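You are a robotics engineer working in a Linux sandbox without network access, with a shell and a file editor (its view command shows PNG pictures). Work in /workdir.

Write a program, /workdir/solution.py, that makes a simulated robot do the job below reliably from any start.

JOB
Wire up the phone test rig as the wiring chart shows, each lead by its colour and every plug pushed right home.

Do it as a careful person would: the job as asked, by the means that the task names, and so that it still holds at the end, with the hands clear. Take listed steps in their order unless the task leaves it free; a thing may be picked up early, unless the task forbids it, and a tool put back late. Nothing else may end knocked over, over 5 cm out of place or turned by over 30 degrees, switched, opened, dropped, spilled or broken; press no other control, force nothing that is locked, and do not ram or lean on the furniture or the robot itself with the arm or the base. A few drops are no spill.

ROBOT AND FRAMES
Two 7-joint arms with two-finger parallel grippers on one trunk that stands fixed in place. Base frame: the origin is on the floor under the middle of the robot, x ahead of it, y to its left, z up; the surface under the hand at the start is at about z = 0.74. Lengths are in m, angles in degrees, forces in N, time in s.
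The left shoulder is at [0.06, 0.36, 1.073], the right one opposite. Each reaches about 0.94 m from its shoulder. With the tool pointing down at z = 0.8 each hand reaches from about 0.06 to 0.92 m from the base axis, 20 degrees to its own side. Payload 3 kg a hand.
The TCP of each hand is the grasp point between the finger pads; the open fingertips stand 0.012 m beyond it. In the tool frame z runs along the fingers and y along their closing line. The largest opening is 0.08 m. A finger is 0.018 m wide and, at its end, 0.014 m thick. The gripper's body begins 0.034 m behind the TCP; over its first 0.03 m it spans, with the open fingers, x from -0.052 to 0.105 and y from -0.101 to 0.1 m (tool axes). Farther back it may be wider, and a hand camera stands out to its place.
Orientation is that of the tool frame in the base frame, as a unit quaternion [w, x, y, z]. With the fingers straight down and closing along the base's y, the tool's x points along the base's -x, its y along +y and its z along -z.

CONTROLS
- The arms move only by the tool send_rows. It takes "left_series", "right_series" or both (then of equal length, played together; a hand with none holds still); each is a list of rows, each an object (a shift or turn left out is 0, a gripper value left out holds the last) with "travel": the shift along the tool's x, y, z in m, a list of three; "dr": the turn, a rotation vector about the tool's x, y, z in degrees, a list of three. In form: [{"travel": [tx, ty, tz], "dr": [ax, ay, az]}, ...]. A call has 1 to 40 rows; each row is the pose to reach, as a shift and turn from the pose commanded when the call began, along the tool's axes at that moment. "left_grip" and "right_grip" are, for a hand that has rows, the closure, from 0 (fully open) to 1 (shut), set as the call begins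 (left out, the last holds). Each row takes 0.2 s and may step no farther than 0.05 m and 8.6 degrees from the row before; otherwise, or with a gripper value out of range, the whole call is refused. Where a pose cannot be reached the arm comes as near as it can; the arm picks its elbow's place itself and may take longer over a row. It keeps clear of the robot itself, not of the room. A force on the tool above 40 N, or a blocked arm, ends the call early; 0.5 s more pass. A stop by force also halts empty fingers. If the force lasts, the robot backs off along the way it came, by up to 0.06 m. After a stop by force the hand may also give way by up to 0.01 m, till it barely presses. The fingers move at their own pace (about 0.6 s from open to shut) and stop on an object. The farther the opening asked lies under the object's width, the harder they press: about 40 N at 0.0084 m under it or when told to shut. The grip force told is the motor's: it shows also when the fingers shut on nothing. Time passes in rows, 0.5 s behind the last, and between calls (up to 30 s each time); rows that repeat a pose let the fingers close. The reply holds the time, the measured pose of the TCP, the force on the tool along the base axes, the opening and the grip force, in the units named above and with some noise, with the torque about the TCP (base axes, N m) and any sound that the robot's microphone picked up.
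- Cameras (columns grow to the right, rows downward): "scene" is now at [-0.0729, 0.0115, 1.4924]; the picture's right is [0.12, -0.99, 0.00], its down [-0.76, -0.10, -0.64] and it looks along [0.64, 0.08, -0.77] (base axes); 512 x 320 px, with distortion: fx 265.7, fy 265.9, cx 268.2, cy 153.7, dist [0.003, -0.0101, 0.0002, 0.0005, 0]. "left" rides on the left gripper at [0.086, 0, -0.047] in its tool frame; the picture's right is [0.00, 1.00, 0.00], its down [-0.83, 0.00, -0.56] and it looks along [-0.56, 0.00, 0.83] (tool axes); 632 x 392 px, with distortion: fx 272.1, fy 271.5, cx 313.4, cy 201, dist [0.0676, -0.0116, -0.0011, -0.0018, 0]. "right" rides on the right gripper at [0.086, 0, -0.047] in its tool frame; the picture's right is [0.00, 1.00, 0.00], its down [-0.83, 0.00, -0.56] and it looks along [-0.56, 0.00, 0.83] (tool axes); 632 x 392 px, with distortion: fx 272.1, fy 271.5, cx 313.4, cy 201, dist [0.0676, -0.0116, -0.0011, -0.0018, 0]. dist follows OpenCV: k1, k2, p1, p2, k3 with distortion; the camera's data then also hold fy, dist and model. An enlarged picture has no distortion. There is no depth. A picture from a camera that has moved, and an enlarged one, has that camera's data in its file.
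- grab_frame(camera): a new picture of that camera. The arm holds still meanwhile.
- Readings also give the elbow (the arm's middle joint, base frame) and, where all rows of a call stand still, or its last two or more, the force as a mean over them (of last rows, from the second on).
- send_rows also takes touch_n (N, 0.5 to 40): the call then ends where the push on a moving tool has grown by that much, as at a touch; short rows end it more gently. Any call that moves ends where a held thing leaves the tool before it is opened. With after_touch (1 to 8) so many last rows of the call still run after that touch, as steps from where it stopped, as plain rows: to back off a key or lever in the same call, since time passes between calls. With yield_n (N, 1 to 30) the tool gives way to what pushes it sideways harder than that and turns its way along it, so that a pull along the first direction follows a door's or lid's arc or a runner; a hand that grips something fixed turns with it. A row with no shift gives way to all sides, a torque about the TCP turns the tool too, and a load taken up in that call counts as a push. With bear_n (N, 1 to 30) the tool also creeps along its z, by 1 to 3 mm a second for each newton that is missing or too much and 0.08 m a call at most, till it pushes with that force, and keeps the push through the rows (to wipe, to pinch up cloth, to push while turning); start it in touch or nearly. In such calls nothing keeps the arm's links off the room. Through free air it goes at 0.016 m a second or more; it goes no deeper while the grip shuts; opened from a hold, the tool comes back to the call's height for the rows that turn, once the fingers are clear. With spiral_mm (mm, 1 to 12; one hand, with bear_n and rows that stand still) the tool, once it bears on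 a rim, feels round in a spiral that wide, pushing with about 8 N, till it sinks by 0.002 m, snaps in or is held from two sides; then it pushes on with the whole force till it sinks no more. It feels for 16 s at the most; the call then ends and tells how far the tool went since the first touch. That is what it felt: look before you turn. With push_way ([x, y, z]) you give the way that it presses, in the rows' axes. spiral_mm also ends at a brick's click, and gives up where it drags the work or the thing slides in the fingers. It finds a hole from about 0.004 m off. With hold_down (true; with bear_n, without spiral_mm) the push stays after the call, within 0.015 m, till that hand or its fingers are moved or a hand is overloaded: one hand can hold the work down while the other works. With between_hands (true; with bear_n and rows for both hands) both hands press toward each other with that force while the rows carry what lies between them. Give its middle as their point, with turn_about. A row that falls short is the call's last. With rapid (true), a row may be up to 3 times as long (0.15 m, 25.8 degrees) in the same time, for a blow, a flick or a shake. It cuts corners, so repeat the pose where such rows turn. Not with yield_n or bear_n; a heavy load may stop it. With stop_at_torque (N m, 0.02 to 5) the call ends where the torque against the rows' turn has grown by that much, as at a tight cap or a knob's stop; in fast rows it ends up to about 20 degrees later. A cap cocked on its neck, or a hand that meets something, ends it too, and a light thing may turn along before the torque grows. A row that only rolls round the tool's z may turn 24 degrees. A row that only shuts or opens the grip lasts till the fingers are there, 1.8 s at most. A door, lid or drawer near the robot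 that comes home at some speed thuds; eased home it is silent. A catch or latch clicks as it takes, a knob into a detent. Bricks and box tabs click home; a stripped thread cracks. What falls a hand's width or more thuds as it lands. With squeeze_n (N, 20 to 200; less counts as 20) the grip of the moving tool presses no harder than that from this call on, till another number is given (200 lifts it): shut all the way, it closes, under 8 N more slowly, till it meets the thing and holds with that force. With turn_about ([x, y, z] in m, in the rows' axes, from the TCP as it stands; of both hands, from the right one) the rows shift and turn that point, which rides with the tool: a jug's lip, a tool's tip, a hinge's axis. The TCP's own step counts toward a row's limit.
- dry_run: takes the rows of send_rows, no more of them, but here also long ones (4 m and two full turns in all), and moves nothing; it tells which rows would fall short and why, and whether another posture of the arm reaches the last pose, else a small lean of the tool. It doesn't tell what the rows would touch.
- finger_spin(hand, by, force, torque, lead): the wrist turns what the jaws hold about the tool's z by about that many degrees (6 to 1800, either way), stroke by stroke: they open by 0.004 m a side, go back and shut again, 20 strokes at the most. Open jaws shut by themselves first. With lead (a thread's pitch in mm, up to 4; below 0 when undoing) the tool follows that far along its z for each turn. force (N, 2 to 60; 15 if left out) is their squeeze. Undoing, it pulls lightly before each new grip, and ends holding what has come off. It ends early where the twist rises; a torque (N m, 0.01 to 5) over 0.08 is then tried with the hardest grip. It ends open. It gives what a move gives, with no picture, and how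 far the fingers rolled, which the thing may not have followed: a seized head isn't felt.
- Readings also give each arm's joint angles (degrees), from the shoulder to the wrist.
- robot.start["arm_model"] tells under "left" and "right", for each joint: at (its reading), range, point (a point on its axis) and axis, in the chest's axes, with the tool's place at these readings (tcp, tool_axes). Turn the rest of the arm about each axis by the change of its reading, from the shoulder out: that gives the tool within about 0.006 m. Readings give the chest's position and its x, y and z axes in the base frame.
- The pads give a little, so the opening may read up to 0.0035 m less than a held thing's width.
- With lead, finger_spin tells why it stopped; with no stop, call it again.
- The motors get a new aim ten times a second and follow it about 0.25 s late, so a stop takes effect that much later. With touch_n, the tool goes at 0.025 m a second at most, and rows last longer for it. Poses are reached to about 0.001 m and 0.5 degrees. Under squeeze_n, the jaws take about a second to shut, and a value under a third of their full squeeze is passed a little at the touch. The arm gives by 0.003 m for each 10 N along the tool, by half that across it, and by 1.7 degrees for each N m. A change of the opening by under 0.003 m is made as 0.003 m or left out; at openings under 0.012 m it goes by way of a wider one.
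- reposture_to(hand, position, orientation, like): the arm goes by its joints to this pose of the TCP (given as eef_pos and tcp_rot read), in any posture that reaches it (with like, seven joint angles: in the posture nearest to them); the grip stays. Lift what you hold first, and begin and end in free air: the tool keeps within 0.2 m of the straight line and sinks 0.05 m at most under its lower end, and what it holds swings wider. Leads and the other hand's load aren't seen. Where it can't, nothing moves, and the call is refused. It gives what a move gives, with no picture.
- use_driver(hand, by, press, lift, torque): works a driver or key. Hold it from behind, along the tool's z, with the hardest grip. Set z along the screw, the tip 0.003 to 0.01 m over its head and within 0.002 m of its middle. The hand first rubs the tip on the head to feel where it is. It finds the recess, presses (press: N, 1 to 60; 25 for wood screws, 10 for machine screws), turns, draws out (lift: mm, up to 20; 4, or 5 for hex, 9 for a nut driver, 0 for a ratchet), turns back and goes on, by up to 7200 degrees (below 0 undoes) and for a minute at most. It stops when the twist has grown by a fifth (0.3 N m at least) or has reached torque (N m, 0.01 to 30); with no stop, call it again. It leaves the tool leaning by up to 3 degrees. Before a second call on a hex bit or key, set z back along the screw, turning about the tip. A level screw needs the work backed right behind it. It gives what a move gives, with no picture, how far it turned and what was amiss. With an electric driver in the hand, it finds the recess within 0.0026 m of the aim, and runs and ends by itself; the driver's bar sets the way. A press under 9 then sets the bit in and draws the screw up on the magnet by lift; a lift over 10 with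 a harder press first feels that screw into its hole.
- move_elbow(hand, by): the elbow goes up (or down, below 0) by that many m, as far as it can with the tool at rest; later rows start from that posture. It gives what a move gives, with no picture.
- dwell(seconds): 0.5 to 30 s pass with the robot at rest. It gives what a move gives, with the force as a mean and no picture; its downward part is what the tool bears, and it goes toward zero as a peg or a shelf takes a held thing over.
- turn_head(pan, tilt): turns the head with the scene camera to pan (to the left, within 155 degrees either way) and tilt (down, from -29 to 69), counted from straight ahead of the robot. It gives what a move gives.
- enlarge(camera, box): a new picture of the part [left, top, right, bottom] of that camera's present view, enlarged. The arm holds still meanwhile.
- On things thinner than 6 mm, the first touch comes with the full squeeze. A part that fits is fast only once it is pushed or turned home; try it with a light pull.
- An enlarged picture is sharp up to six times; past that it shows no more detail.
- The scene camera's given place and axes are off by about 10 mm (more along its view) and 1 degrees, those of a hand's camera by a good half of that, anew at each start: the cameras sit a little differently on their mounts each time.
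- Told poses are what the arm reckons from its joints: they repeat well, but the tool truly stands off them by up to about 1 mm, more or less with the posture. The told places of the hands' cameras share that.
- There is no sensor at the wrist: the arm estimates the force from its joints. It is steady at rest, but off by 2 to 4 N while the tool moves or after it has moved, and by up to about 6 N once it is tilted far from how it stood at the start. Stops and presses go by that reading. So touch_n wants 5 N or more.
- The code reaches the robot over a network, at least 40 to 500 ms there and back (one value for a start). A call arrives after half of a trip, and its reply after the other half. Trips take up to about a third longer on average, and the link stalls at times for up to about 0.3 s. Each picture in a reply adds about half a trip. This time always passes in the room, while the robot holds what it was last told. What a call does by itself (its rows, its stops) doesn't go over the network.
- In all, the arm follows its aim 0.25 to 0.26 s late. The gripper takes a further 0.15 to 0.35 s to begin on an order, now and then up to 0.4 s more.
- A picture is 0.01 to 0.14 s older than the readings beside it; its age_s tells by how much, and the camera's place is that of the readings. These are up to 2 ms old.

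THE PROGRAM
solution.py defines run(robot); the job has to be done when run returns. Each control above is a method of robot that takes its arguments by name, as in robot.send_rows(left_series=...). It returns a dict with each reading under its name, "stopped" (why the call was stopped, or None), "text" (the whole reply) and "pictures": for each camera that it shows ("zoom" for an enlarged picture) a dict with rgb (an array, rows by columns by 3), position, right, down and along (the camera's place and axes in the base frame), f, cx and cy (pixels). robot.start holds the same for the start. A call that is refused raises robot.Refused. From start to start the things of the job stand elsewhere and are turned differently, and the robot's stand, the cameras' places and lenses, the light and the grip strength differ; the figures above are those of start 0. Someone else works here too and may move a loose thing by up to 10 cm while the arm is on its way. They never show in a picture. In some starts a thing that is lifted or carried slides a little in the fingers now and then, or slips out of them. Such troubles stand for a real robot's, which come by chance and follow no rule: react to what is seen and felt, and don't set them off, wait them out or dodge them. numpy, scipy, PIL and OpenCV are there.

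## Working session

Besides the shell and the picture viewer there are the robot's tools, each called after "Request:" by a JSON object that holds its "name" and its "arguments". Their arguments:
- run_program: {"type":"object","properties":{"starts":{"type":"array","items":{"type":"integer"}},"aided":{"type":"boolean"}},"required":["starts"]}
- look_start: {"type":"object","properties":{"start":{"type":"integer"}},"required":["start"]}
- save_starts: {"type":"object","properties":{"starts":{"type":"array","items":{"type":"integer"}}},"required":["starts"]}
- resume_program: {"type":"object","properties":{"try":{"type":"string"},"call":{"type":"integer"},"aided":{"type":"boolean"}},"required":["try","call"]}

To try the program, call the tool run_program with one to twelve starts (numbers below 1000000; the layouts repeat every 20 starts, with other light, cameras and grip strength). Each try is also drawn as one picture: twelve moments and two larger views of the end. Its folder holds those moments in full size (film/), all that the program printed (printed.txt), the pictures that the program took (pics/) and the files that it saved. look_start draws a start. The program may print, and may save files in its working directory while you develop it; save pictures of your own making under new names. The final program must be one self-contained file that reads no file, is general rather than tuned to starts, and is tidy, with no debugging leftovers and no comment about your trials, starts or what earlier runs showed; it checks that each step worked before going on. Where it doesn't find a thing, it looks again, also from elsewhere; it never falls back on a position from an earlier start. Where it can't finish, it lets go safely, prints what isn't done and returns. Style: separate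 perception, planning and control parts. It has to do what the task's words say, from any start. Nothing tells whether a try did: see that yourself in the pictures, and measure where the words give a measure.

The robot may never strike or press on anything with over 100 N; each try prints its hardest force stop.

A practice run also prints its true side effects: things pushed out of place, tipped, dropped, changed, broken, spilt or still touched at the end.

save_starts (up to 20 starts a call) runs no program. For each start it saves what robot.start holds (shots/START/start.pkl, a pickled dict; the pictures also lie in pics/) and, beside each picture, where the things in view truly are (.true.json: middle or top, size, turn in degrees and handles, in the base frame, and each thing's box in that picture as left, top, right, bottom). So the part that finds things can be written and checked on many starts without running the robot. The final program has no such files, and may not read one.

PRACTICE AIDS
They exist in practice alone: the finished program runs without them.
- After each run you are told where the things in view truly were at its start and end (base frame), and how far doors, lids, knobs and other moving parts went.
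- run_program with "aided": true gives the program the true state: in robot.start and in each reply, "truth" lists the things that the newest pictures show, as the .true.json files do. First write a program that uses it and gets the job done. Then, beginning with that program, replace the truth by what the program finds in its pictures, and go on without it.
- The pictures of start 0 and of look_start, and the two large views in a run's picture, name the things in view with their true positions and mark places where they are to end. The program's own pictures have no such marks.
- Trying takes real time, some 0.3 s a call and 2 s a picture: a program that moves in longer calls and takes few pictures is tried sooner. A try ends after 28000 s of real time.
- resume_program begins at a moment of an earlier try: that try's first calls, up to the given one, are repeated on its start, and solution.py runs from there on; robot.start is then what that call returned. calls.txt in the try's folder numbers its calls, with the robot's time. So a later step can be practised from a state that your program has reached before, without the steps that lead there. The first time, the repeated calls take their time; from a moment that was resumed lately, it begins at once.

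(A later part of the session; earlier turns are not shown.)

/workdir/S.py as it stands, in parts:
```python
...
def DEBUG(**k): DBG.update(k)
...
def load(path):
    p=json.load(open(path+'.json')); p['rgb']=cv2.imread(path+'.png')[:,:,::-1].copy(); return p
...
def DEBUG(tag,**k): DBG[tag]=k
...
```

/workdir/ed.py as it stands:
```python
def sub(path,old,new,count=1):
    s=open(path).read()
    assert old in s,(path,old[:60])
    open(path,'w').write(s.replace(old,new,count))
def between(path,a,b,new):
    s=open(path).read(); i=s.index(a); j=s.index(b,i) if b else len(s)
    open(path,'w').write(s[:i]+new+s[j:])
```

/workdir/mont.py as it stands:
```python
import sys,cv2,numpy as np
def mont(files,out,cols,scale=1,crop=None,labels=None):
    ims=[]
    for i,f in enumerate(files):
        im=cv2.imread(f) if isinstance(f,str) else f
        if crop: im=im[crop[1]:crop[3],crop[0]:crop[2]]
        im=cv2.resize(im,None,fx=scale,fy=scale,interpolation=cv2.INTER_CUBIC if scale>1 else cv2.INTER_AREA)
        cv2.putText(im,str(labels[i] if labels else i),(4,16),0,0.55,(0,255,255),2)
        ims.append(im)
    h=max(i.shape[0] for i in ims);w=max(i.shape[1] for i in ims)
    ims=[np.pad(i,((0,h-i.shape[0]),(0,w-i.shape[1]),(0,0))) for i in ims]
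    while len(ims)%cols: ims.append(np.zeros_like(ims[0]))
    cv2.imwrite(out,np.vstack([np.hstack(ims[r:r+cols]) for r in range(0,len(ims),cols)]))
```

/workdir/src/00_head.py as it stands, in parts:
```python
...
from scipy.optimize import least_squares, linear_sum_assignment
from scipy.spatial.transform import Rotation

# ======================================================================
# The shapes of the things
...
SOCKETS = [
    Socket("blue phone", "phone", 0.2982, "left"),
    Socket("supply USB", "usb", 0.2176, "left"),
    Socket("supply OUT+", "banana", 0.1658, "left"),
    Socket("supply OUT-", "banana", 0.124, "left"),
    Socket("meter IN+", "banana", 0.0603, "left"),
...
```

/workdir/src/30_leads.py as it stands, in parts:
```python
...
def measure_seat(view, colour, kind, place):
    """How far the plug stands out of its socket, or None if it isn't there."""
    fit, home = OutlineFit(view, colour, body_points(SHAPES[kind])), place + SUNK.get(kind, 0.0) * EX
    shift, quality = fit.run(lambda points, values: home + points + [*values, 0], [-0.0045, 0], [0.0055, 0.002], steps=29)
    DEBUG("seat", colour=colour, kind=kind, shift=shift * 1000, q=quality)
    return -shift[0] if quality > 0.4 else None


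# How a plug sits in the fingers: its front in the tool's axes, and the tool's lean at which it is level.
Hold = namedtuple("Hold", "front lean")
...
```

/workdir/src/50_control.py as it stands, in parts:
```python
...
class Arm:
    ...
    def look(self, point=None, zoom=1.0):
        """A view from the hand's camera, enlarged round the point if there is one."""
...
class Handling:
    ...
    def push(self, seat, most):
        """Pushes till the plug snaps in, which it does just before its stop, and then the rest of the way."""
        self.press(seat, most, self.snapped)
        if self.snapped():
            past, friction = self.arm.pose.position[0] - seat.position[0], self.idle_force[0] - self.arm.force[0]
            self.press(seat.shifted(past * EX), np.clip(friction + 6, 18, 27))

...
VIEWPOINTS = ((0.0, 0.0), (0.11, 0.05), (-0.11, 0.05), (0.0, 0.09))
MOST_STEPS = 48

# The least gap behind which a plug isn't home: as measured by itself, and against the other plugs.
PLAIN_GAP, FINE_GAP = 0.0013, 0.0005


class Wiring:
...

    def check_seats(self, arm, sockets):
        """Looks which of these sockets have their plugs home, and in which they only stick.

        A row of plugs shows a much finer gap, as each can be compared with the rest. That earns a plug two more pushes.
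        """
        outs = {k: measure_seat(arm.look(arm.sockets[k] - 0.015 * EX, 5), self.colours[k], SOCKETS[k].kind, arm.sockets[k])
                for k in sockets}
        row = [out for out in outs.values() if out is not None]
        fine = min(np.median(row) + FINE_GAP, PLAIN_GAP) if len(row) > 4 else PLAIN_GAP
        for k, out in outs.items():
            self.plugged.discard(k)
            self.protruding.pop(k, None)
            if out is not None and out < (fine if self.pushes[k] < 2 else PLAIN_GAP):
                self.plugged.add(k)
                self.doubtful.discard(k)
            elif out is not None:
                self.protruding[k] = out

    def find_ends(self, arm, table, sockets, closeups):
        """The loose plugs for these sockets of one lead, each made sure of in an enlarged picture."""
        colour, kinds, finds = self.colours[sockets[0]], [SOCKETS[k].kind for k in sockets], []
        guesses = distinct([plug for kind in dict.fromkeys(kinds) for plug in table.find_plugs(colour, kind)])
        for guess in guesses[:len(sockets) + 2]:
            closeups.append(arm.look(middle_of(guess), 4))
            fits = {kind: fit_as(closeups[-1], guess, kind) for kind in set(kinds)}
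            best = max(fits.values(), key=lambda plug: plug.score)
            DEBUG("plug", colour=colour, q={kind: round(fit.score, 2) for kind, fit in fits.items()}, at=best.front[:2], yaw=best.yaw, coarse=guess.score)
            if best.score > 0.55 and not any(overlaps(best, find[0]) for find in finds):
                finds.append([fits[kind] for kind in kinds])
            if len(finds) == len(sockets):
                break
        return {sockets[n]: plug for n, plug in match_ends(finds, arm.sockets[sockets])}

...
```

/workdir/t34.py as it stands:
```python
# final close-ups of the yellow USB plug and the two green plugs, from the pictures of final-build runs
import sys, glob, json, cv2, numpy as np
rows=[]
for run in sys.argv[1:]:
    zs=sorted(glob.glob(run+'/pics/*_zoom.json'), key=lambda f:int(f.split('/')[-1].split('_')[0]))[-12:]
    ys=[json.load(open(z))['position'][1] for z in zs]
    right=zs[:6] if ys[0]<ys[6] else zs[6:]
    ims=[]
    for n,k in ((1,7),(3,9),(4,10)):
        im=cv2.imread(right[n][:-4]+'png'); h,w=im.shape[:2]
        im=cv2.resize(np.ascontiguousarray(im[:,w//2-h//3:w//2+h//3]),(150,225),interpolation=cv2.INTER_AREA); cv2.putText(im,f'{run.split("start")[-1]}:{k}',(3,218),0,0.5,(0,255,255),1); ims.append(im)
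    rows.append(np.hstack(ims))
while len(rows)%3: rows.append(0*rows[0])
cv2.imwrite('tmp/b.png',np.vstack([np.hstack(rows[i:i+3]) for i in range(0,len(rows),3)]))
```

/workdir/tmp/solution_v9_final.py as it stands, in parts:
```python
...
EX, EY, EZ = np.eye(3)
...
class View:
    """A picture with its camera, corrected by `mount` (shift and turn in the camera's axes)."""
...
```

```bash
cd /workdir && python3 - <<'EOF'
from ed import *
l='src/30_leads.py'; c='src/50_control.py'; h='src/00_head.py'
sub(l,'[-0.0045, 0], [0.0055, 0.002], steps=29','[-0.004, 0], [0.006, 0.002], steps=29')
sub(l,'''# How a plug sits in the fingers''','''def out_of_line(outs):
    """Which of a row of sockets have plugs that stand out further than the rest. This shows a much finer gap."""
    row = {k: out for k, out in outs.items() if out is not None}
    if len(row) < 5:
        return set()
    slope, level = siegelslopes(list(row.values()), [SOCKETS[k].offset for k in row])
    return {k for k, out in row.items() if out > level + slope * SOCKETS[k].offset + 0.0005}


# How a plug sits in the fingers''')
sub(h,'from scipy.spatial.transform import Rotation\n','from scipy.spatial.transform import Rotation\nfrom scipy.stats import siegelslopes\n')
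between(c,'    def check_seats(','    def find_ends(','''    def check_seats(self, arm, sockets):
        """Looks which of these sockets have their plugs home, and which need another push. A fine gap gets two at most."""
        outs = {k: measure_seat(arm.look(arm.sockets[k] - 0.015 * EX, 5), self.colours[k], SOCKETS[k].kind, arm.sockets[k])
                for k in sockets}
        proud = {k for k in out_of_line(outs) if self.pushes[k] < 2}
        for k, out in outs.items():
            self.plugged.discard(k)
            self.protruding.pop(k, None)
            if out is not None and out < 0.0015 and k not in proud:
                self.plugged.add(k)
                self.doubtful.discard(k)
            elif out is not None:
                self.protruding[k] = out

''')
sub(c,'''MOST_STEPS = 48

# The least gap behind which a plug isn't home: as measured by itself, and against the other plugs.
PLAIN_GAP, FINE_GAP = 0.0013, 0.0005
''','''MOST_STEPS = 48
''')
EOF
cat > t40.py <<'EOF'
from S import *
F=pickle.load(open('tmp/finals.pkl','rb'))
cols=['blue','blue','red','black','red','black','white','yellow','white','green','green','yellow']
T=[]
for run,(cal,last) in F.items():
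    o=[]
    for k,f in enumerate(last):
        mount,places=cal[SOCKETS[k].hand]; o.append(measure_seat(View(load(f),mount),cols[k],SOCKETS[k].kind,places[k]))
    r=[];fl=set()
    for ks in (range(6),range(6,12)):
        y=np.array([o[k] for k in ks]); x=np.array([SOCKETS[k].offset for k in ks]); a,b=siegelslopes(y,x); r+=list(1000*(y-b-a*x)); fl|=out_of_line({k:o[k] for k in ks})
    T.append(r); print(run[5:],' '.join(f'{x:4.1f}' for x in r),'max abs %.1f'%(1000*max(o)),fl or '')
EOF
python3 t40.py
```

```text
019_start21 -0.0  0.1  0.0 -0.0 -0.0  0.1 -0.1 -0.2  0.1  0.1  0.1 -0.1 max abs -0.2 
019_start23  0.1 -0.1 -0.1 -0.1  0.1  0.3  0.0 -0.1  0.0  0.3 -0.2 -0.0 max abs 0.0 
019_start24  0.0 -0.0  0.0 -0.0 -0.1  0.1  0.1 -0.0  0.1 -0.0 -0.0  0.0 max abs -0.2 
019_start25  0.2 -0.0  0.0 -0.1  0.0  0.0 -0.0 -0.2  0.3  0.0 -0.0  0.0 max abs -0.2 
019_start26  0.0  0.2 -0.1 -0.1  0.1 -0.0  0.1 -0.2  0.0  0.2 -0.1  0.0 max abs 0.1 
019_start27  0.0 -0.0 -0.1 -0.1  0.1  0.1  0.0 -0.4  0.0  0.2 -0.0 -0.0 max abs 0.7 
019_start30  0.0  0.1 -0.1 -0.0 -0.0  0.0 -0.1  0.6 -0.1  0.1 -0.1  0.1 max abs 0.2 {7}
019_start31  0.2 -0.0 -0.0  0.0 -0.0  0.0  0.0 -0.1  0.2  0.0 -0.1  0.0 max abs -0.7 
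019_start32  0.1  0.1 -0.1 -0.0 -0.0  0.0  0.0 -0.4  0.1  0.2 -0.0 -0.2 max abs -0.6 
019_start33 -0.1  0.1  0.0 -0.0  0.0 -0.0  0.2 -0.5 -0.0  0.0 -0.0  0.0 max abs -0.3 
019_start37 -0.1  0.1  0.0 -0.0 -0.1  0.1  0.0 -0.1  0.1  0.2 -0.1 -0.0 max abs 0.3 
019_start38  0.3  0.0 -0.0 -0.0 -0.0  0.0 -0.0 -0.0  0.3 -0.0 -0.2  0.1 max abs -0.1 
020_start20  0.0  0.2 -0.1  0.0 -0.0  0.0 -0.0  0.2 -0.1  0.0 -0.1  0.0 max abs -0.6 
020_start22  0.4  0.1 -0.1 -0.0  0.0  0.0 -0.1 -0.1  0.2  0.2 -0.2  0.1 max abs -0.4 
020_start28 -0.0  0.2 -0.0 -0.1  0.0  0.0 -0.3  0.0  0.0  0.2 -0.2 -0.0 max abs 0.2 
020_start29 -0.0  0.1 -0.0 -0.1  0.0  0.1  0.1 -0.2  0.1  0.2 -0.1 -0.1 max abs -0.4 
020_start34 -0.1  0.0  0.0 -0.0 -0.0  0.2 -0.1 -0.0  0.3  0.1 -0.0  0.0 max abs -0.6 
020_start35 -0.3  0.1 -0.0  0.0 -0.2  0.0  0.3 -0.1 -0.0  0.1 -0.1  0.0 max abs -0.5 
020_start36  0.0 -0.0 -0.1  0.0 -0.0  0.1  0.0 -0.4  0.0  0.3 -0.1 -0.0 max abs -0.4 
020_start39  0.1  0.3 -0.1 -0.1 -0.1  0.1 -0.0 -0.2  0.1  0.1 -0.2  0.0 max abs -0.6 
020_start50  0.1  0.3 -0.1 -0.1 -0.1  0.1 -0.5  0.0 -0.0  0.0 -0.1  0.0 max abs -0.7 
020_start53 -0.1  0.2  0.0 -0.0 -0.0  0.3 -0.1  0.0  0.0 -0.0 -0.0  0.1 max abs -0.3 
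020_start58  0.3 -0.0 -0.0 -0.1  0.0  0.2 -0.5  0.2  0.0 -0.0 -0.0  0.3 max abs -0.0 
023_start60 -0.0  0.0  0.0 -0.1 -0.0  0.1 -0.0 -0.0  0.3  0.2 -0.1  0.0 max abs 0.1 
023_start61  0.3  0.4 -0.0 -0.0 -0.0  0.0 -0.2 -0.3  0.1  0.0  0.0  0.0 max abs -0.3 
023_start62  0.1  0.0 -0.2 -0.1  0.0 -0.0 -0.0  0.1 -0.0  0.0 -0.1  0.0 max abs -0.5 
023_start64  0.0  0.5 -0.0 -0.0 -0.0  0.2 -0.1  1.0  0.0 -0.0 -0.0  0.2 max abs 0.7 {1, 7}
023_start65  0.3  0.0 -0.1 -0.1 -0.0  0.0  0.1 -0.3  0.1 -0.0 -0.0  0.0 max abs -0.3 
023_start67 -0.0  0.0 -0.0  0.0 -0.0  0.0  0.0 -0.3  0.1  0.1 -0.0 -0.2 max abs -0.4 
023_start68  0.0 -0.0  0.1 -0.1 -0.0  0.0 -0.2  0.0 -0.0  0.0 -0.1  0.0 max abs -0.2 
023_start69 -0.0  0.2 -0.1  0.0 -0.0  0.0  0.0 -0.0  0.0  0.2 -0.2 -0.0 max abs -0.4 
023_start70 -0.0  0.2  0.0 -0.0 -0.0  0.1  0.0 -0.2 -0.0  0.2  0.0 -0.0 max abs 0.6 
023_start73 -0.0  0.1  0.0  0.0 -0.1  0.1  0.1 -0.2  0.2  0.2 -0.1 -0.1 max abs -0.3 
023_start75  0.2 -0.0  0.0  0.0 -0.1  0.0  0.1 -0.7  0.0  0.2 -0.2  0.0 max abs -0.5 
023_start78  0.1  0.0 -0.2  0.0  0.0  0.2 -0.5  0.1 -0.2  0.0  0.0 -0.0 max abs -0.0 
```

```bash
cd /workdir && python3 - <<'EOF'
from ed import *
l='src/30_leads.py'; c='src/50_control.py'; h='src/00_head.py'
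between(l,'    if len(row) < 5:','# How a plug sits in the fingers','''    return {k for k, out in row.items() if len(row) > 4 and out > np.median(list(row.values())) + 0.0005}


''')
sub(h,'from scipy.stats import siegelslopes\n','')
EOF
python3 t37.py cur | awk '{m=0; for(i=2;i<=13;i++) if($i+0>0.45 || $i+0<-1) m=1; if(m) print}'
cat > force.py <<'EOF'

# development: every plug gets pushed once more at the end
_ool=out_of_line; _seen=set()
def out_of_line(outs):
    new=set(outs)-_seen if len(outs)==6 and None not in outs.values() else set()
    _seen.update(new); DEBUG('row',outs={k:o and round(1000*o,1) for k,o in outs.items()})
    return new|_ool(outs)
MOST_STEPS=60
EOF
./mk.sh force.py
```

```text
019_start23 -0.2 -0.2 -0.0  0.0  0.4  0.7  0.1 -0.1  0.1  0.3 -0.2 -0.1 | -0.7 -1.3
019_start27 -0.6 -0.3 -0.1  0.1  0.5  0.8  0.4 -0.1  0.1  0.1 -0.3 -0.4 | -0.1 -0.9
019_start30 -0.4 -0.1 -0.1  0.1  0.3  0.4 -0.0  0.6 -0.1  0.0 -0.1  0.0 | -0.2 -0.5
019_start33  0.1  0.2  0.0 -0.0 -0.1 -0.1  0.5 -0.3  0.1  0.1 -0.1 -0.1 | -0.5 -0.8
020_start58 -0.1 -0.2 -0.0  0.0  0.3  0.6 -0.2  0.4  0.1 -0.0 -0.2  0.0 | -0.8 -0.5
023_start64 -0.4  0.3 -0.1 -0.1  0.1  0.4  0.1  1.2  0.0 -0.1 -0.2 -0.0 | 0.3 -1.1
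023_start78  0.1  0.0 -0.2  0.0  0.0  0.2  0.1  0.6 -0.1  0.1 -0.1 -0.4 | -1.1 -0.6
1897 solution.py
```

Request:
{"name": "run_program", "arguments": {"starts": [61,70,73,78], "aided": true}}

```text
start 61: the program ran to its end; ended at 1066 s after 677 calls; force stops 0; side effects: none; picture: runs/026_start61/film.png
truly, at the start (base frame, m): blue lead middle [0.532, 0.383, 0.742]; blue phone plug middle [0.637, 0.419, 0.744], turned -85.0 degrees; blue usb plug middle [0.642, 0.364, 0.744], turned -85.0 degrees; red lead middle [0.532, 0.165, 0.742]; red banana plug middle [0.643, 0.138, 0.745], turned -118.0 degrees; red banana plug middle [0.617, 0.088, 0.745], turned -118.0 degrees; black lead middle [0.505, 0.28, 0.742]; black banana plug middle [0.616, 0.252, 0.745], turned -119.0 degrees; black banana plug middle [0.59, 0.202, 0.745], turned -119.0 degrees; white lead middle [0.54, -0.012, 0.742]; white usb plug middle [0.64, 0.037, 0.744], turned -79.0 degrees; white phone plug middle [0.65, -0.018, 0.744], turned -79.0 degrees; yellow lead middle [0.489, -0.143, 0.743]; yellow usb plug middle [0.594, -0.173, 0.745], turned -120.0 degrees; yellow power plug middle [0.571, -0.222, 0.745], turned -121.0 degrees; green lead middle [0.545, -0.115, 0.743]
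truly, at the end (base frame, m): blue lead middle [0.585, 0.322, 0.759]; blue phone plug middle [0.691, 0.361, 0.776], turned -90.0 degrees; blue usb plug middle [0.691, 0.28, 0.776], turned -90.0 degrees; red lead middle [0.585, 0.175, 0.758]; red banana plug middle [0.693, 0.228, 0.776], turned -89.0 degrees; red banana plug middle [0.693, 0.122, 0.776], turned -90.0 degrees; black lead middle [0.584, 0.133, 0.759]; black banana plug middle [0.693, 0.186, 0.776], turned -90.0 degrees; black banana plug middle [0.693, 0.084, 0.776], turned -90.0 degrees; white lead middle [0.59, -0.039, 0.757]; white usb plug middle [0.691, 0.042, 0.776], turned -90.0 degrees; white phone plug middle [0.691, -0.087, 0.775], turned -90.0 degrees; yellow lead middle [0.599, -0.109, 0.762]; yellow usb plug middle [0.691, 0.002, 0.776], turned -90.0 degrees; yellow power plug middle [0.692, -0.221, 0.776], turned -90.0 degrees; green lead middle [0.586, -0.134, 0.758]
Going on from a new look: the black plug slipped out of the fingers.
All twelve plugs are home.

start 70: the program ran to its end; ended at 1236 s after 807 calls; force stops 0; side effects: none; picture: runs/026_start70/film.png
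truly, at the start (base frame, m): blue lead middle [0.376, 0.188, 0.742]; blue phone plug middle [0.486, 0.204, 0.744], turned -96.0 degrees; blue usb plug middle [0.48, 0.149, 0.744], turned -96.0 degrees; red lead middle [0.415, -0.139, 0.743]; red banana plug middle [0.498, -0.061, 0.745], turned -66.0 degrees; red banana plug middle [0.526, -0.11, 0.745], turned -61.0 degrees; black lead middle [0.411, 0.079, 0.742]; black banana plug middle [0.525, 0.091, 0.745], turned -98.0 degrees; black banana plug middle [0.517, 0.036, 0.745], turned -98.0 degrees; white lead middle [0.334, -0.164, 0.743]; white usb plug middle [0.439, -0.128, 0.745], turned -86.0 degrees; white phone plug middle [0.442, -0.175, 0.745], turned -82.0 degrees; yellow lead middle [0.439, -0.399, 0.743]; yellow usb plug middle [0.545, -0.401, 0.744], turned -105.0 degrees; yellow power plug middle [0.541, -0.458, 0.745], turned -108.0 degrees; green lead middle [0.398, -0.334, 0.743]
truly, at the end (base frame, m): blue lead middle [0.485, 0.119, 0.76]; blue phone plug middle [0.591, 0.161, 0.776], turned -90.0 degrees; blue usb plug middle [0.591, 0.08, 0.776], turned -90.0 degrees; red lead middle [0.512, -0.074, 0.762]; red banana plug middle [0.593, 0.028, 0.776], turned -90.0 degrees; red banana plug middle [0.593, -0.078, 0.776], turned -90.0 degrees; black lead middle [0.484, -0.063, 0.76]; black banana plug middle [0.593, -0.014, 0.776], turned -90.0 degrees; black banana plug middle [0.593, -0.116, 0.776], turned -90.0 degrees; white lead middle [0.504, -0.185, 0.762]; white usb plug middle [0.591, -0.158, 0.776], turned -90.0 degrees; white phone plug middle [0.591, -0.287, 0.775], turned -91.0 degrees; yellow lead middle [0.513, -0.321, 0.763]; yellow usb plug middle [0.591, -0.198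, 0.776], turned -89.0 degrees; yellow power plug middle [0.592, -0.421, 0.776], turned -90.0 degrees; green lead middle [0.506, -0.315, 0.758]
Going on from a new look: the right hand was stopped.
Going on from a new look: the right hand was stopped.
All twelve plugs are home.

start 73: the program ran to its end; ended at 1041 s after 672 calls; force stops 0; side effects: none; picture: runs/026_start73/film.png
truly, at the start (base frame, m): blue lead middle [0.506, 0.363, 0.742]; blue phone plug middle [0.61, 0.402, 0.744], turned -84.0 degrees; blue usb plug middle [0.616, 0.346, 0.744], turned -84.0 degrees; red lead middle [0.464, 0.105, 0.744]; red banana plug middle [0.576, 0.109, 0.745], turned -99.0 degrees; red banana plug middle [0.567, 0.054, 0.745], turned -99.0 degrees; black lead middle [0.471, 0.182, 0.742]; black banana plug middle [0.572, 0.237, 0.745], turned -76.0 degrees; black banana plug middle [0.586, 0.183, 0.745], turned -76.0 degrees; white lead middle [0.388, 0.085, 0.742]; white usb plug middle [0.499, 0.076, 0.744], turned -110.0 degrees; white phone plug middle [0.48, 0.023, 0.744], turned -110.0 degrees; yellow lead middle [0.433, -0.28, 0.742]; yellow usb plug middle [0.531, -0.227, 0.744], turned -76.0 degrees; yellow power plug middle [0.545, -0.281, 0.745], turned -76.0 degrees; green lead middle [0.393, -0.107, 0.742]
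truly, at the end (base frame, m): blue lead middle [0.535, 0.269, 0.759]; blue phone plug middle [0.641, 0.311, 0.776], turned -90.0 degrees; blue usb plug middle [0.641, 0.23, 0.776], turned -90.0 degrees; red lead middle [0.553, 0.082, 0.761]; red banana plug middle [0.643, 0.178, 0.776], turned -90.0 degrees; red banana plug middle [0.643, 0.072, 0.776], turned -90.0 degrees; black lead middle [0.534, 0.084, 0.76]; black banana plug middle [0.643, 0.136, 0.776], turned -90.0 degrees; black banana plug middle [0.643, 0.034, 0.776], turned -90.0 degrees; white lead middle [0.542, -0.051, 0.759]; white usb plug middle [0.641, -0.008, 0.776], turned -90.0 degrees; white phone plug middle [0.641, -0.137, 0.776], turned -90.0 degrees; yellow lead middle [0.549, -0.159, 0.761]; yellow usb plug middle [0.641, -0.048, 0.776], turned -90.0 degrees; yellow power plug middle [0.642, -0.271, 0.776], turned -90.0 degrees; green lead middle [0.535, -0.193, 0.758]
All twelve plugs are home.

start 78: the program ran to its end; ended at 1150 s after 691 calls; force stops 0; side effects: none; picture: runs/026_start78/film.png
truly, at the start (base frame, m): blue lead middle [0.414, 0.232, 0.742]; blue phone plug middle [0.524, 0.244, 0.744], turned -98.0 degrees; blue usb plug middle [0.517, 0.189, 0.744], turned -98.0 degrees; red lead middle [0.496, 0.037, 0.743]; red banana plug middle [0.606, -0.002, 0.745], turned -120.0 degrees; red banana plug middle [0.571, -0.048, 0.745], turned -123.0 degrees; black lead middle [0.448, 0.086, 0.743]; black banana plug middle [0.559, 0.116, 0.745], turned -88.0 degrees; black banana plug middle [0.56, 0.064, 0.746], turned -89.0 degrees; white lead middle [0.517, -0.187, 0.742]; white usb plug middle [0.628, -0.179, 0.744], turned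 -100.0 degrees; white phone plug middle [0.618, -0.234, 0.744], turned -100.0 degrees; yellow lead middle [0.448, -0.344, 0.742]; yellow usb plug middle [0.554, -0.308, 0.744], turned -86.0 degrees; yellow power plug middle [0.559, -0.363, 0.745], turned -86.0 degrees; green lead middle [0.385, -0.179, 0.743]
truly, at the end (base frame, m): blue lead middle [0.535, 0.172, 0.76]; blue phone plug middle [0.641, 0.211, 0.776], turned -90.0 degrees; blue usb plug middle [0.641, 0.13, 0.776], turned -90.0 degrees; red lead middle [0.537, 0.01, 0.759]; red banana plug middle [0.643, 0.078, 0.776], turned -90.0 degrees; red banana plug middle [0.643, -0.028, 0.776], turned -90.0 degrees; black lead middle [0.535, -0.008, 0.76]; black banana plug middle [0.643, 0.036, 0.776], turned -90.0 degrees; black banana plug middle [0.643, -0.066, 0.776], turned -90.0 degrees; white lead middle [0.538, -0.171, 0.758]; white usb plug middle [0.641, -0.108, 0.776], turned -90.0 degrees; white phone plug middle [0.641, -0.237, 0.776], turned -91.0 degrees; yellow lead middle [0.554, -0.245, 0.763]; yellow usb plug middle [0.641, -0.148, 0.776], turned -90.0 degrees; yellow power plug middle [0.642, -0.371, 0.776], turned -90.0 degrees; green lead middle [0.535, -0.295, 0.758]
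All twelve plugs are home.
```

```bash
cd /workdir && for r in 61 70 73 78; do echo == $r; grep -E " row |MISHAP|>> stopped=[^N]|heard=pop" runs/026_start$r/out.txt | cut -c1-190; grep -c "again=1" runs/026_start$r/out.txt; done; grep -n -B6 -A14 "MISHAP" runs/026_start61/out.txt | cut -c1-200 | head -50; python3 t34.py runs/026_*
```

```text
== 61
30s c17 p6 row outs={}
66s c39 p18 row outs={}
114s c69 p29 row outs={}
164s c100 p39 row outs={}
218s c135 p48 row outs={}
270s c168 p57 row outs={}
316s c198 p65 MISHAP what=the black plug slipped out of the fingers
327s c202 p66 row outs={3: None}
372s c229 p74 row outs={3: None}
413s c255 p80 row outs={}
420s c258 p81 row outs={}
463s c288 p92 row outs={}
517s c323 p102 row outs={}
557s c349 p111 row outs={}
604s c376 p119 row outs={}
664s c415 p127 row outs={}
722s c460 p141 row outs={6: (-0.7), 7: (-0.7), 8: (-0.5), 9: (-0.4), 10: (-0.5), 11: (-0.5)}
729s c468 p147 row outs={0: (-1.0), 1: (-0.8), 2: (-1.0), 3: (-1.0), 4: (-0.9), 5: (-0.8)}
732s c469 p147 row outs={}
757s c484 p149 row outs={0: (-1.2)}
782s c499 p151 row outs={1: (-1.0)}
808s c514 p153 row outs={3: (-1.1)}
835s c529 p155 row outs={2: (-1.0)}
862s c546 p157 row outs={5: (-0.8)}
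888s c562 p159 row outs={4: (-0.8)}
895s c565 p160 row outs={}
922s c581 p162 row outs={6: (-0.9)}
948s c597 p164 row outs={7: (-1.2)}
975s c613 p166 row outs={11: (-0.7)}
1000s c628 p168 row outs={9: (-0.9)}
1027s c644 p170 row outs={10: (-0.6)}
1053s c660 p172 row outs={8: (-0.2)}
1055s c668 p179 row outs={6: (-0.8), 7: (-0.7), 8: (-0.2), 9: (-0.5), 10: (-0.6), 11: (-0.6)}
1062s c676 p185 row outs={0: (-0.9), 1: (-0.9), 2: (-0.9), 3: (-0.9), 4: (-0.8), 5: (-0.6)}
12
== 70
32s c18 p6 row outs={}
63s c39 p18 row outs={}
72s c48 p25 row outs={}
121s c83 p36 row outs={}
176s c117 p47 row outs={}
223s c147 p56 row outs={}
244s c165 p64   >> stopped=stopped in row 3 (right hand): the force on the tool changed by as much as was asked; the commanded pose now lies on the row's line, as far along as the tool got h
248s c167 p64 MISHAP what=the right hand was stopped
260s c174 p68 row outs={7: None, 9: None, 10: (-0.8), 11: (-0.8)}
292s c192 p77 row outs={7: None, 9: None}
336s c222 p88 row outs={7: None, 9: None}
366s c238 p96 row outs={7: None, 9: None}
412s c266 p106 row outs={7: None, 9: None}
442s c281 p112 row outs={7: None, 9: None}
450s c286 p115 row outs={}
497s c319 p126 row outs={}
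547s c351 p136 row outs={}
610s c395 p146 row outs={}
664s c428 p154 row outs={}
710s c454 p161 row outs={}
765s c488 p167 row outs={}
771s c493 p170 row outs={7: None, 9: None}
816s c521 p178 row outs={7: None}
864s c557 p191 row outs={6: (-0.5), 7: (-0.9), 8: (-0.6), 9: (-0.6), 10: (-1.0), 11: (-1.0)}
870s c565 p197 row outs={0: (-0.9), 1: (-0.5), 2: (-0.5), 3: (-0.4), 4: (-0.3), 5: (-0.3)}
873s c566 p197 row outs={}
899s c582 p199 row outs={0: (-0.8)}
923s c597 p201 row outs={1: (-0.5)}
949s c613 p203 row outs={3: (-0.4)}
976s c630 p205 row outs={2: (-0.7)}
1004s c648 p207 row outs={5: (-0.4)}
1032s c666 p209 row outs={4: (-0.3)}
1038s c669 p210 row outs={}
1064s c685 p212 row outs={6: (-0.5)}
1089s c700 p214 row outs={7: (-0.7)}
1114s c716 p216 row outs={10: (-0.7)}
1139s c731 p218 row outs={11: (-0.7)}
1164s c746 p220 row outs={8: (-0.3)}
1170s c749 p221   >> stopped=stopped in row 4 (right hand): the force on the tool changed by as much as was asked; the commanded pose now lies on the row's line, as far along as the tool got
1170s c749 p221 MISHAP what=the right hand was stopped
1181s c753 p222 row outs={9: (-0.4)}
1183s c761 p229 row outs={6: (-0.5), 7: (-0.6), 8: (1.2), 9: (-0.4), 10: (-0.9), 11: (-0.6)}
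1189s c769 p235 row outs={0: (-0.9), 1: (-0.8), 2: (-0.7), 3: (-0.6), 4: (-0.4), 5: (-0.4)}
1192s c770 p235 row outs={}
1197s c773 p236 row outs={}
1223s c790 p238 row outs={8: (-0.1)}
1225s c798 p245 row outs={6: (-0.6), 7: (-0.7), 8: (-0.0), 9: (-0.6), 10: (-0.8), 11: (-0.8)}
1231s c806 p251 row outs={0: (-0.9), 1: (-0.9), 2: (-0.7), 3: (-0.6), 4: (-0.5), 5: (-0.2)}
13
== 73
31s c18 p6 row outs={}
64s c40 p18 row outs={}
74s c49 p25 row outs={}
130s c87 p36 row outs={}
181s c122 p46 row outs={}
225s c151 p55 row outs={}
280s c185 p64 row outs={}
328s c210 p71 row outs={}
372s c235 p77 row outs={}
378s c238 p78 row outs={}
424s c271 p89 row outs={}
472s c303 p99 row outs={}
526s c340 p108 row outs={}
573s c371 p116 row outs={}
602s c384 p121 row outs={}
646s c411 p128 row outs={}
676s c424 p132 row outs={}
714s c454 p144 row outs={0: (-1.1), 1: (-0.9), 2: (-1.1), 3: (-1.0), 4: (-0.9), 5: (-0.6)}
721s c462 p150 row outs={6: (-0.6), 7: (-0.7), 8: (-0.7), 9: (-0.7), 10: (-1.0), 11: (-0.9)}
724s c463 p150 row outs={}
749s c479 p152 row outs={6: (-0.6)}
774s c495 p154 row outs={7: (-1.0)}
800s c511 p156 row outs={11: (-0.9)}
825s c527 p158 row outs={9: (-0.5)}
851s c543 p160 row outs={10: (-0.8)}
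875s c558 p162 row outs={8: (-0.7)}
881s c561 p163 row outs={}
906s c577 p165 row outs={0: (-1.0)}
931s c593 p167 row outs={1: (-0.9)}
955s c608 p169 row outs={3: (-0.9)}
979s c623 p171 row outs={2: (-0.9)}
1004s c639 p173 row outs={5: (-0.6)}
1029s c655 p175 row outs={4: (-0.7)}
1031s c663 p182 row outs={0: (-1.1), 1: (-1.0), 2: (-1.0), 3: (-0.9), 4: (-0.6), 5: (-0.7)}
1037s c671 p188 row outs={6: (-0.5), 7: (-0.8), 8: (-0.6), 9: (-0.3), 10: (-0.8), 11: (-0.8)}
12
== 78
35s c18 p6 row outs={}
69s c40 p18 row outs={}
119s c69 p29 row outs={}
166s c101 p39 row outs={}
219s c133 p48 row outs={}
266s c162 p56 row outs={}
319s c195 p63 row outs={}
370s c221 p69 row outs={}
376s c224 p70 row outs={}
414s c243 p80 row outs={}
464s c273 p91 row outs={}
519s c309 p101 row outs={}
570s c339 p110 row outs={}
607s c357 p116 row outs={}
655s c388 p125 row outs={}
720s c425 p133 row outs={}
748s c437 p137 row outs={}
795s c472 p150 row outs={6: (-0.6), 7: (-0.1), 8: (-0.5), 9: (-0.2), 10: (-0.3), 11: (-0.4)}
804s c480 p156 row outs={0: (-0.6), 1: (-0.6), 2: (-0.7), 3: (-0.5), 4: (-0.4), 5: (-0.2)}
807s c481 p156 row outs={}
832s c496 p158 row outs={0: (-0.8)}
859s c512 p160 row outs={1: (-0.3)}
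886s c528 p162 row outs={3: (-0.5)}
913s c544 p164 row outs={2: (-0.3)}
941s c560 p166 row outs={5: (-0.1)}
968s c576 p168 row outs={4: (-0.3)}
975s c579 p169 row outs={}
1000s c594 p171 row outs={6: (-0.6)}
1028s c610 p173 row outs={7: (-0.8)}
1055s c626 p175 row outs={11: (-0.6)}
1082s c642 p177 row outs={9: (-0.3)}
1109s c658 p179 row outs={10: (-0.5)}
1135s c674 p181 row outs={8: (-0.7)}
1138s c682 p188 row outs={6: (-0.6), 7: (-1.0), 8: (-0.5), 9: (-0.3), 10: (-0.4), 11: (-0.5)}
1145s c690 p194 row outs={0: (-0.6), 1: (-0.4), 2: (-0.4), 3: (-0.3), 4: (-0.1), 5: (0.2)}
12
121-305s c190 p65 probe at=[-10.9  -0.1   0.2] push=-0.2 heard=None
122-306s c191 p65 probe at=[-9.  -0.4 -0.3] push=1.9 heard=None
123-307s c192 p65 probe at=[-9.  -0.4 -0.2] push=12.3 heard=None
124-308s c193 p65 probe at=[-8.9 -0.4 -0.1] push=20.6 heard=None
125-310s c194 p65 push at=[-8.9 -0.3  0.1] push=25.1 f=[-25.1   0.5   4. ] heard=None
126-316s c198 p65 regrip gap=0
127:316s c198 p65 MISHAP what=the black plug slipped out of the fingers
128-327s c202 p66 seat colour=black kind=banana shift=[-9.7  3. ] q=0.2777
129-327s c202 p66 row outs={3: None}
130-327s c204 p68 plug colour=blue q={'phone': 0.87} at=[0.6513 0.4252] yaw=32.58 coarse=0.7474
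131-327s c205 p69 plug colour=black q={'banana': 0.75} at=[0.6907 0.1915] yaw=13.16 coarse=0.6744
132-327s c205 p69 survey side=left loose=[0, 3, 6, 7, 8, 9, 10, 11] early=[] bulky=[([-0.084,  0.482,  0.615]), ([-0.123,  0.5  ,  0.615])]
133-327s c205 p69 costs c=[0.3 inf inf 0.3 inf inf 0.4 0.7 0.4 1.3 0.9 0.4]
134-330s c208 p71 close d=[ 0.4078 -0.0623  0.    ] yaw=-0.1662 q=0.8545 was=0.8739
135-330s c208 p71 posture room=20 same=False
136-330s c208 p71 STEP k=0 shift=None grasp=((32.409), (28.0), (0.024), (0.013), (0.022), (8.4)) entry=None draw=0.008 bl=set() at=[0.6517 0.4251 0.744 ]
137-337s c211 p72 hover d=[-0.2462  0.      0.    ] yaw=0 q=0.879
138-343s c213 p72 gripped gap=0.0118 force=[ 2.5  0.2 -0.2] err=[-0.4445 -0.5398 -0.4143]
139-350s c216 p73 hold shift=[ 3.1  0.2 -1.1] q=0.6996 up=-0.8814 pitch=0.5 edge=0.999
140-350s c216 p73 socket score=0.7977 shift=[ 0.      0.8747 -0.3527]
141-355s c219 p73 probe at=[-2.4  0.1 -0.1] push=4.7 heard=None
```

View /workdir/tmp/b.png

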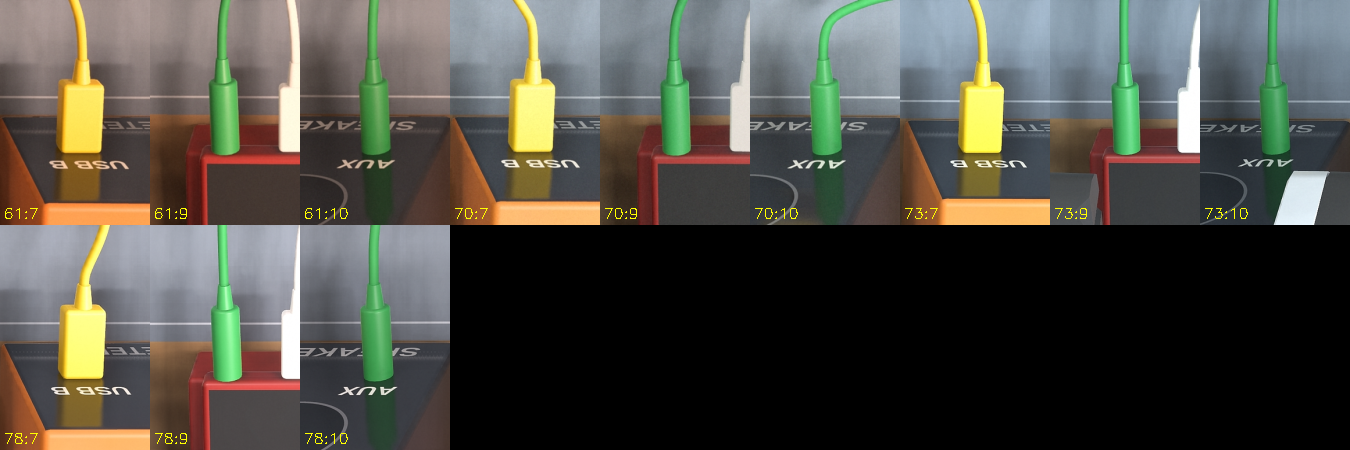

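```bash
cd /workdir && sed -n 108,127p runs/026_start61/out.txt | cut -c1-220; cat pv.py | head -20; python3 pv.py 026_start61 b 2 1.0 63 64 65 66
```

```text
270s c168 p57 row outs={}
270s c170 p59 plug colour=blue q={'phone': 0.88} at=[0.651  0.4255] yaw=32.42 coarse=0.743
270s c171 p60 plug colour=black q={'banana': 0.76} at=[0.6607 0.284 ] yaw=43.83 coarse=0.749
270s c171 p60 survey side=left loose=[0, 3, 6, 7, 8, 9, 10, 11] early=[] bulky=[([-0.084,  0.481,  0.614]), ([-0.123,  0.499,  0.614])]
270s c171 p60 costs c=[0.7 inf inf 0.3 inf inf 0.4 0.7 0.4 1.3 0.9 0.4]
272s c174 p62 close d=[ 0.444  -0.6248  0.    ] yaw=-1.625 q=0.7572 was=0.7612
272s c174 p62 posture room=23 same=False
272s c174 p62 STEP k=3 shift=None grasp=((32.203), (28.0), (0.024), (0.011), (0.023), (29.4)) entry=[-0.0141 -0.0141  0.    ] draw=0.026 bl=set() at=[0.6612 0.2834 0.7454]
280s c177 p63 hover d=[ 0.7446 -0.5846  0.    ] yaw=4.735 q=0.6948
287s c182 p64 hover d=[-0.64  0.56  0.  ] yaw=2.649 q=0.502
292s c184 p64 gripped gap=0.0094 force=[ 2.4  0.7 -0.3] err=[-0.7892 -0.6504 -0.0143]
300s c187 p65 hold shift=[6.4 0.1 1.4] q=0.6031 up=1.56 pitch=0.5 edge=0.7852
300s c187 p65 socket score=0.5225 shift=[ 0.     -0.1253 -0.3923]
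305s c190 p65 probe at=[-10.9  -0.1   0.2] push=-0.2 heard=None
306s c191 p65 probe at=[-9.  -0.4 -0.3] push=1.9 heard=None
307s c192 p65 probe at=[-9.  -0.4 -0.2] push=12.3 heard=None
308s c193 p65 probe at=[-8.9 -0.4 -0.1] push=20.6 heard=None
310s c194 p65 push at=[-8.9 -0.3  0.1] push=25.1 f=[-25.1   0.5   4. ] heard=None
316s c198 p65 regrip gap=0
316s c198 p65 MISHAP what=the black plug slipped out of the fingers
import sys,glob
from mont import mont
run,out,cols,scale=sys.argv[1],sys.argv[2],int(sys.argv[3]),float(sys.argv[4])
F=[f for f in sorted(glob.glob(f'runs/{run}/pics/*.png'),key=lambda f:int(f.split('/')[-1].split('_')[0])) if '/000_' not in f]
n=[int(a) for a in sys.argv[5:]]
mont([F[i] for i in n],f'tmp/{out}.png',cols,scale,labels=n)
```

View /workdir/tmp/b.png

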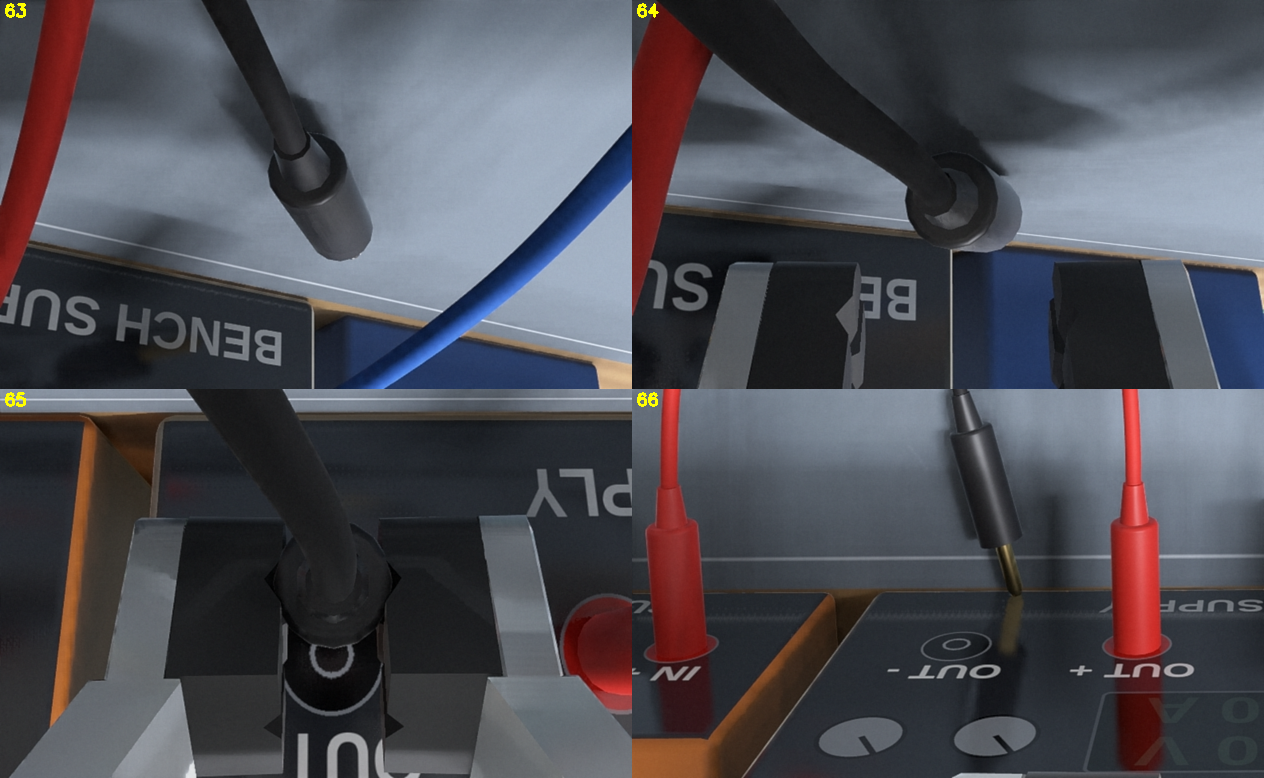

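```bash
cd /workdir && cat > t41.py <<'EOF'
import re,glob,numpy as np
cols=['blue','blue','red','black','red','black','white','yellow','white','green','green','yellow']
R=[]
def vec(s): return np.array([float(x) for x in s.split()])
for f in sorted(glob.glob('runs/019_*/out.txt')+glob.glob('runs/020_*/out.txt')+glob.glob('runs/026_*/out.txt')):
    cur=None;k=None
    for l in open(f):
        m=re.search(r'STEP k=(\d+)',l)
        if m: k=int(m[1]); cur=None
        m=re.search(r' p(\d+) hold shift=\[(.*?)\] q=(\S+) up=(\S+) pitch=(\S+)',l)
        if m: cur=dict(run=f.split('/')[1],p=int(m[1]),k=k,s=vec(m[2]),q=float(m[3]),up=float(m[4]),pitch=float(m[5]),snap=None,re=0,probes=[],bad=''); R.append(cur)
        if cur is None: continue
        if 'regrip' in l: cur['re']+=1
        m=re.search(r'(probe|push) at=\[(.*?)\] push=(\S+)',l)
        if m:
            cur['probes'].append((vec(m[2])[0],float(m[3])))
            if 'snap' in l and cur['snap'] is None and not cur['re']: cur['snap']=vec(m[2])[0]
        if 'MISHAP' in l: cur['bad']=l.split('what=')[1].strip(); cur=None
for c in ('black','red','blue','white','yellow','green'):
    rs=[r for r in R if cols[r['k']]==c]; s=np.array([r['s'][0] for r in rs])
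    used=s-np.clip(s/2,-1.5,1.5); ok=np.array([r['snap'] is not None for r in rs]); sn=np.array([r['snap'] for r in rs if r['snap'] is not None])
    true=used[ok]-sn
    print(c,len(rs),'shift pct',np.percentile(s,[0,10,50,90,100]).round(1),'true slide pct',np.percentile(true,[0,10,50,90,100]).round(1),'corr %.2f'%np.corrcoef(s[ok],true)[0,1],'regrips',sum(r['re']>0 for r in rs))
print()
for r in R:
    if abs(r['s'][0])>4 or r['bad']:
        used=r['s'][0]-np.clip(r['s'][0]/2,-1.5,1.5)
        print(r['run'],r['p'],cols[r['k']],r['k'],r['s'],'q',r['q'],'pitch',r['pitch'],'used %.1f'%used,'snap',r['snap'],'re',r['re'],'last',r['probes'][-1:] ,r['bad'][-30:])
EOF
python3 t41.py
```

```text
black 61 shift pct [-5.4 -2.2  2.2  4.6  8.2] true slide pct [-1.6 -1.  -0.1  1.3  3.6] corr 0.71 regrips 16
red 57 shift pct [-3.7 -1.9 -1.1 -0.3  4.1] true slide pct [-1.7 -1.2  0.1  1.2  2.2] corr 0.64 regrips 16
blue 57 shift pct [-2.  -0.5  0.9  3.1  4.8] true slide pct [-2.8 -1.1 -0.2  1.1  3.5] corr 0.72 regrips 4
white 57 shift pct [-2.4 -2.  -0.9 -0.   7.4] true slide pct [-1.7 -1.1 -0.4  0.6  1.7] corr 0.57 regrips 1
yellow 60 shift pct [-2.8 -2.  -0.2  1.4  7.1] true slide pct [-2.1 -0.5  0.3  1.3  3.7] corr 0.77 regrips 27
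green 64 shift pct [-7.6 -2.3 -1.3  0.7  6.9] true slide pct [-2.1 -1.8 -0.6  1.4  2.9] corr 0.71 regrips 26

019_start21 66 black 3 [ 8.2 -0.1 -0.3] q 0.6634 pitch -0.75 used 6.7 snap 3.1 re 0 last [(np.float64(0.4), 25.8)] 
019_start23 49 red 4 [ 4.1 -1.1 -0.6] q 0.5009 pitch 2.75 used 2.6 snap None re 1 last [(np.float64(0.0), 22.2)] 
019_start23 74 black 3 [-5.4 -0.3  2.2] q 0.6458 pitch -0.25 used -3.9 snap None re 1 last [(np.float64(1.7), 21.4)] 
019_start24 127 blue 0 [ 4.8  0.5 -0.5] q 0.741 pitch 1.25 used 3.3 snap -0.2095 re 0 last [(np.float64(0.2), 20.8)] 
019_start24 164 green 9 [5.2 0.2 3.3] q 0.5262 pitch -7.25 used 3.7 snap 0.8495 re 0 last [(np.float64(0.0), 23.6)] 
019_start32 63 black 3 [ 4.6  0.1 -3.3] q 0.6921 pitch 1.0 used 3.1 snap 1.3 re 0 last [(np.float64(1.4), 22.4)] 
019_start33 78 white 6 [0.9 0.2 3.8] q 0.4071 pitch -1.5 used 0.5 snap None re 1 last [(np.float64(1.6), 24.8)] lug slipped out of the fingers
019_start33 85 white 6 [7.4 0.5 1.3] q 0.5392 pitch 0.0 used 5.9 snap 4.3 re 0 last [(np.float64(0.6), 18.3)] 
019_start33 116 black 3 [ 4.5  0.3 -1.9] q 0.7066 pitch 1.25 used 3.0 snap 2.0 re 0 last [(np.float64(1.1), 22.6)] 
019_start38 58 black 3 [ 5.5 -0.2 -2. ] q 0.6494 pitch 1.25 used 4.0 snap 3.6 re 0 last [(np.float64(0.0), 23.9)] 
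020_start22 46 green 10 [-1.7  0.1  1. ] q 0.7185 pitch 3.5 used -0.8 snap None re 0 last [] plug sits badly in the fingers
020_start22 79 green 10 [-1.7  0.2  1.2] q 0.7882 pitch 3.75 used -0.8 snap None re 0 last [] plug sits badly in the fingers
020_start22 99 yellow 11 [-2.   0.2  0.7] q 0.7524 pitch 3.5 used -1.0 snap None re 0 last [] plug sits badly in the fingers
020_start22 183 green 10 [-1.6  0.1  1. ] q 0.8087 pitch 3.5 used -0.8 snap None re 0 last [] plug sits badly in the fingers
020_start28 67 yellow 7 [ 7.1  0.3 -1. ] q 0.6192 pitch 0.5 used 5.6 snap 1.9 re 0 last [(np.float64(0.1), 22.8)] 
020_start28 132 black 5 [ 4.6  0.  -2.4] q 0.642 pitch 1.0 used 3.1 snap 1.5 re 0 last [(np.float64(0.0), 21.9)] 
020_start28 140 black 3 [ 4.9  0.5 -1.8] q 0.6666 pitch 1.0 used 3.4 snap 2.8 re 0 last [(np.float64(0.0), 18.3)] 
020_start29 90 green 10 [-0.715  -0.02   -0.6458] q 0.7615 pitch 3.25 used -0.4 snap None re 0 last [] plug sits badly in the fingers
020_start29 112 yellow 11 [ 1.3 -0.1 -0.2] q 0.6372 pitch 6.75 used 0.7 snap None re 0 last [] plug sits badly in the fingers
020_start36 48 black 3 [6.9 0.1 0.5] q 0.6411 pitch -3.0 used 5.4 snap None re 1 last [(np.float64(0.7), 19.6)] 
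020_start44 100 green 9 [ 6.9  0.1 -0.8] q 0.7587 pitch -2.25 used 5.4 snap None re 0 last [(np.float64(-13.6), 12.1)] 
020_start44 140 blue 0 [ 4.7  0.5 -1.1] q 0.6639 pitch 0.25 used 3.2 snap 2.4 re 0 last [(np.float64(0.1), 22.8)] 
020_start50 79 green 10 [-7.6 -0.1  0.4] q 0.7736 pitch 0.5 used -6.1 snap None re 0 last [] plug sits badly in the fingers
020_start53 100 black 5 [-0.44    0.225  -0.3417] q 0.7287 pitch 5.25 used -0.2 snap None re 0 last [(np.float64(-13.0), 14.2)] dn't find the meter IN- socket
020_start58 63 black 3 [ 4.4  0.  -2. ] q 0.643 pitch 1.0 used 2.9 snap 1.6 re 0 last [(np.float64(1.4), 24.9)] 
026_start61 65 black 3 [6.4 0.1 1.4] q 0.6031 pitch 0.5 used 4.9 snap None re 1 last [(np.float64(-8.9), 25.1)] lug slipped out of the fingers
026_start70 145 black 3 [-4.4  0.6  1.9] q 0.6956 pitch -0.5 used -2.9 snap None re 0 last [(np.float64(-10.9), 8.1)] 
026_start73 64 yellow 7 [ 6.4 -0.3 -0.4] q 0.772 pitch 0.25 used 4.9 snap 2.1 re 0 last [(np.float64(0.3), 21.3)] 
026_start78 48 black 5 [ 4.8 -0.7 -1.8] q 0.6802 pitch 2.75 used 3.3 snap 1.4 re 0 last [(np.float64(0.5), 19.8)] 
```

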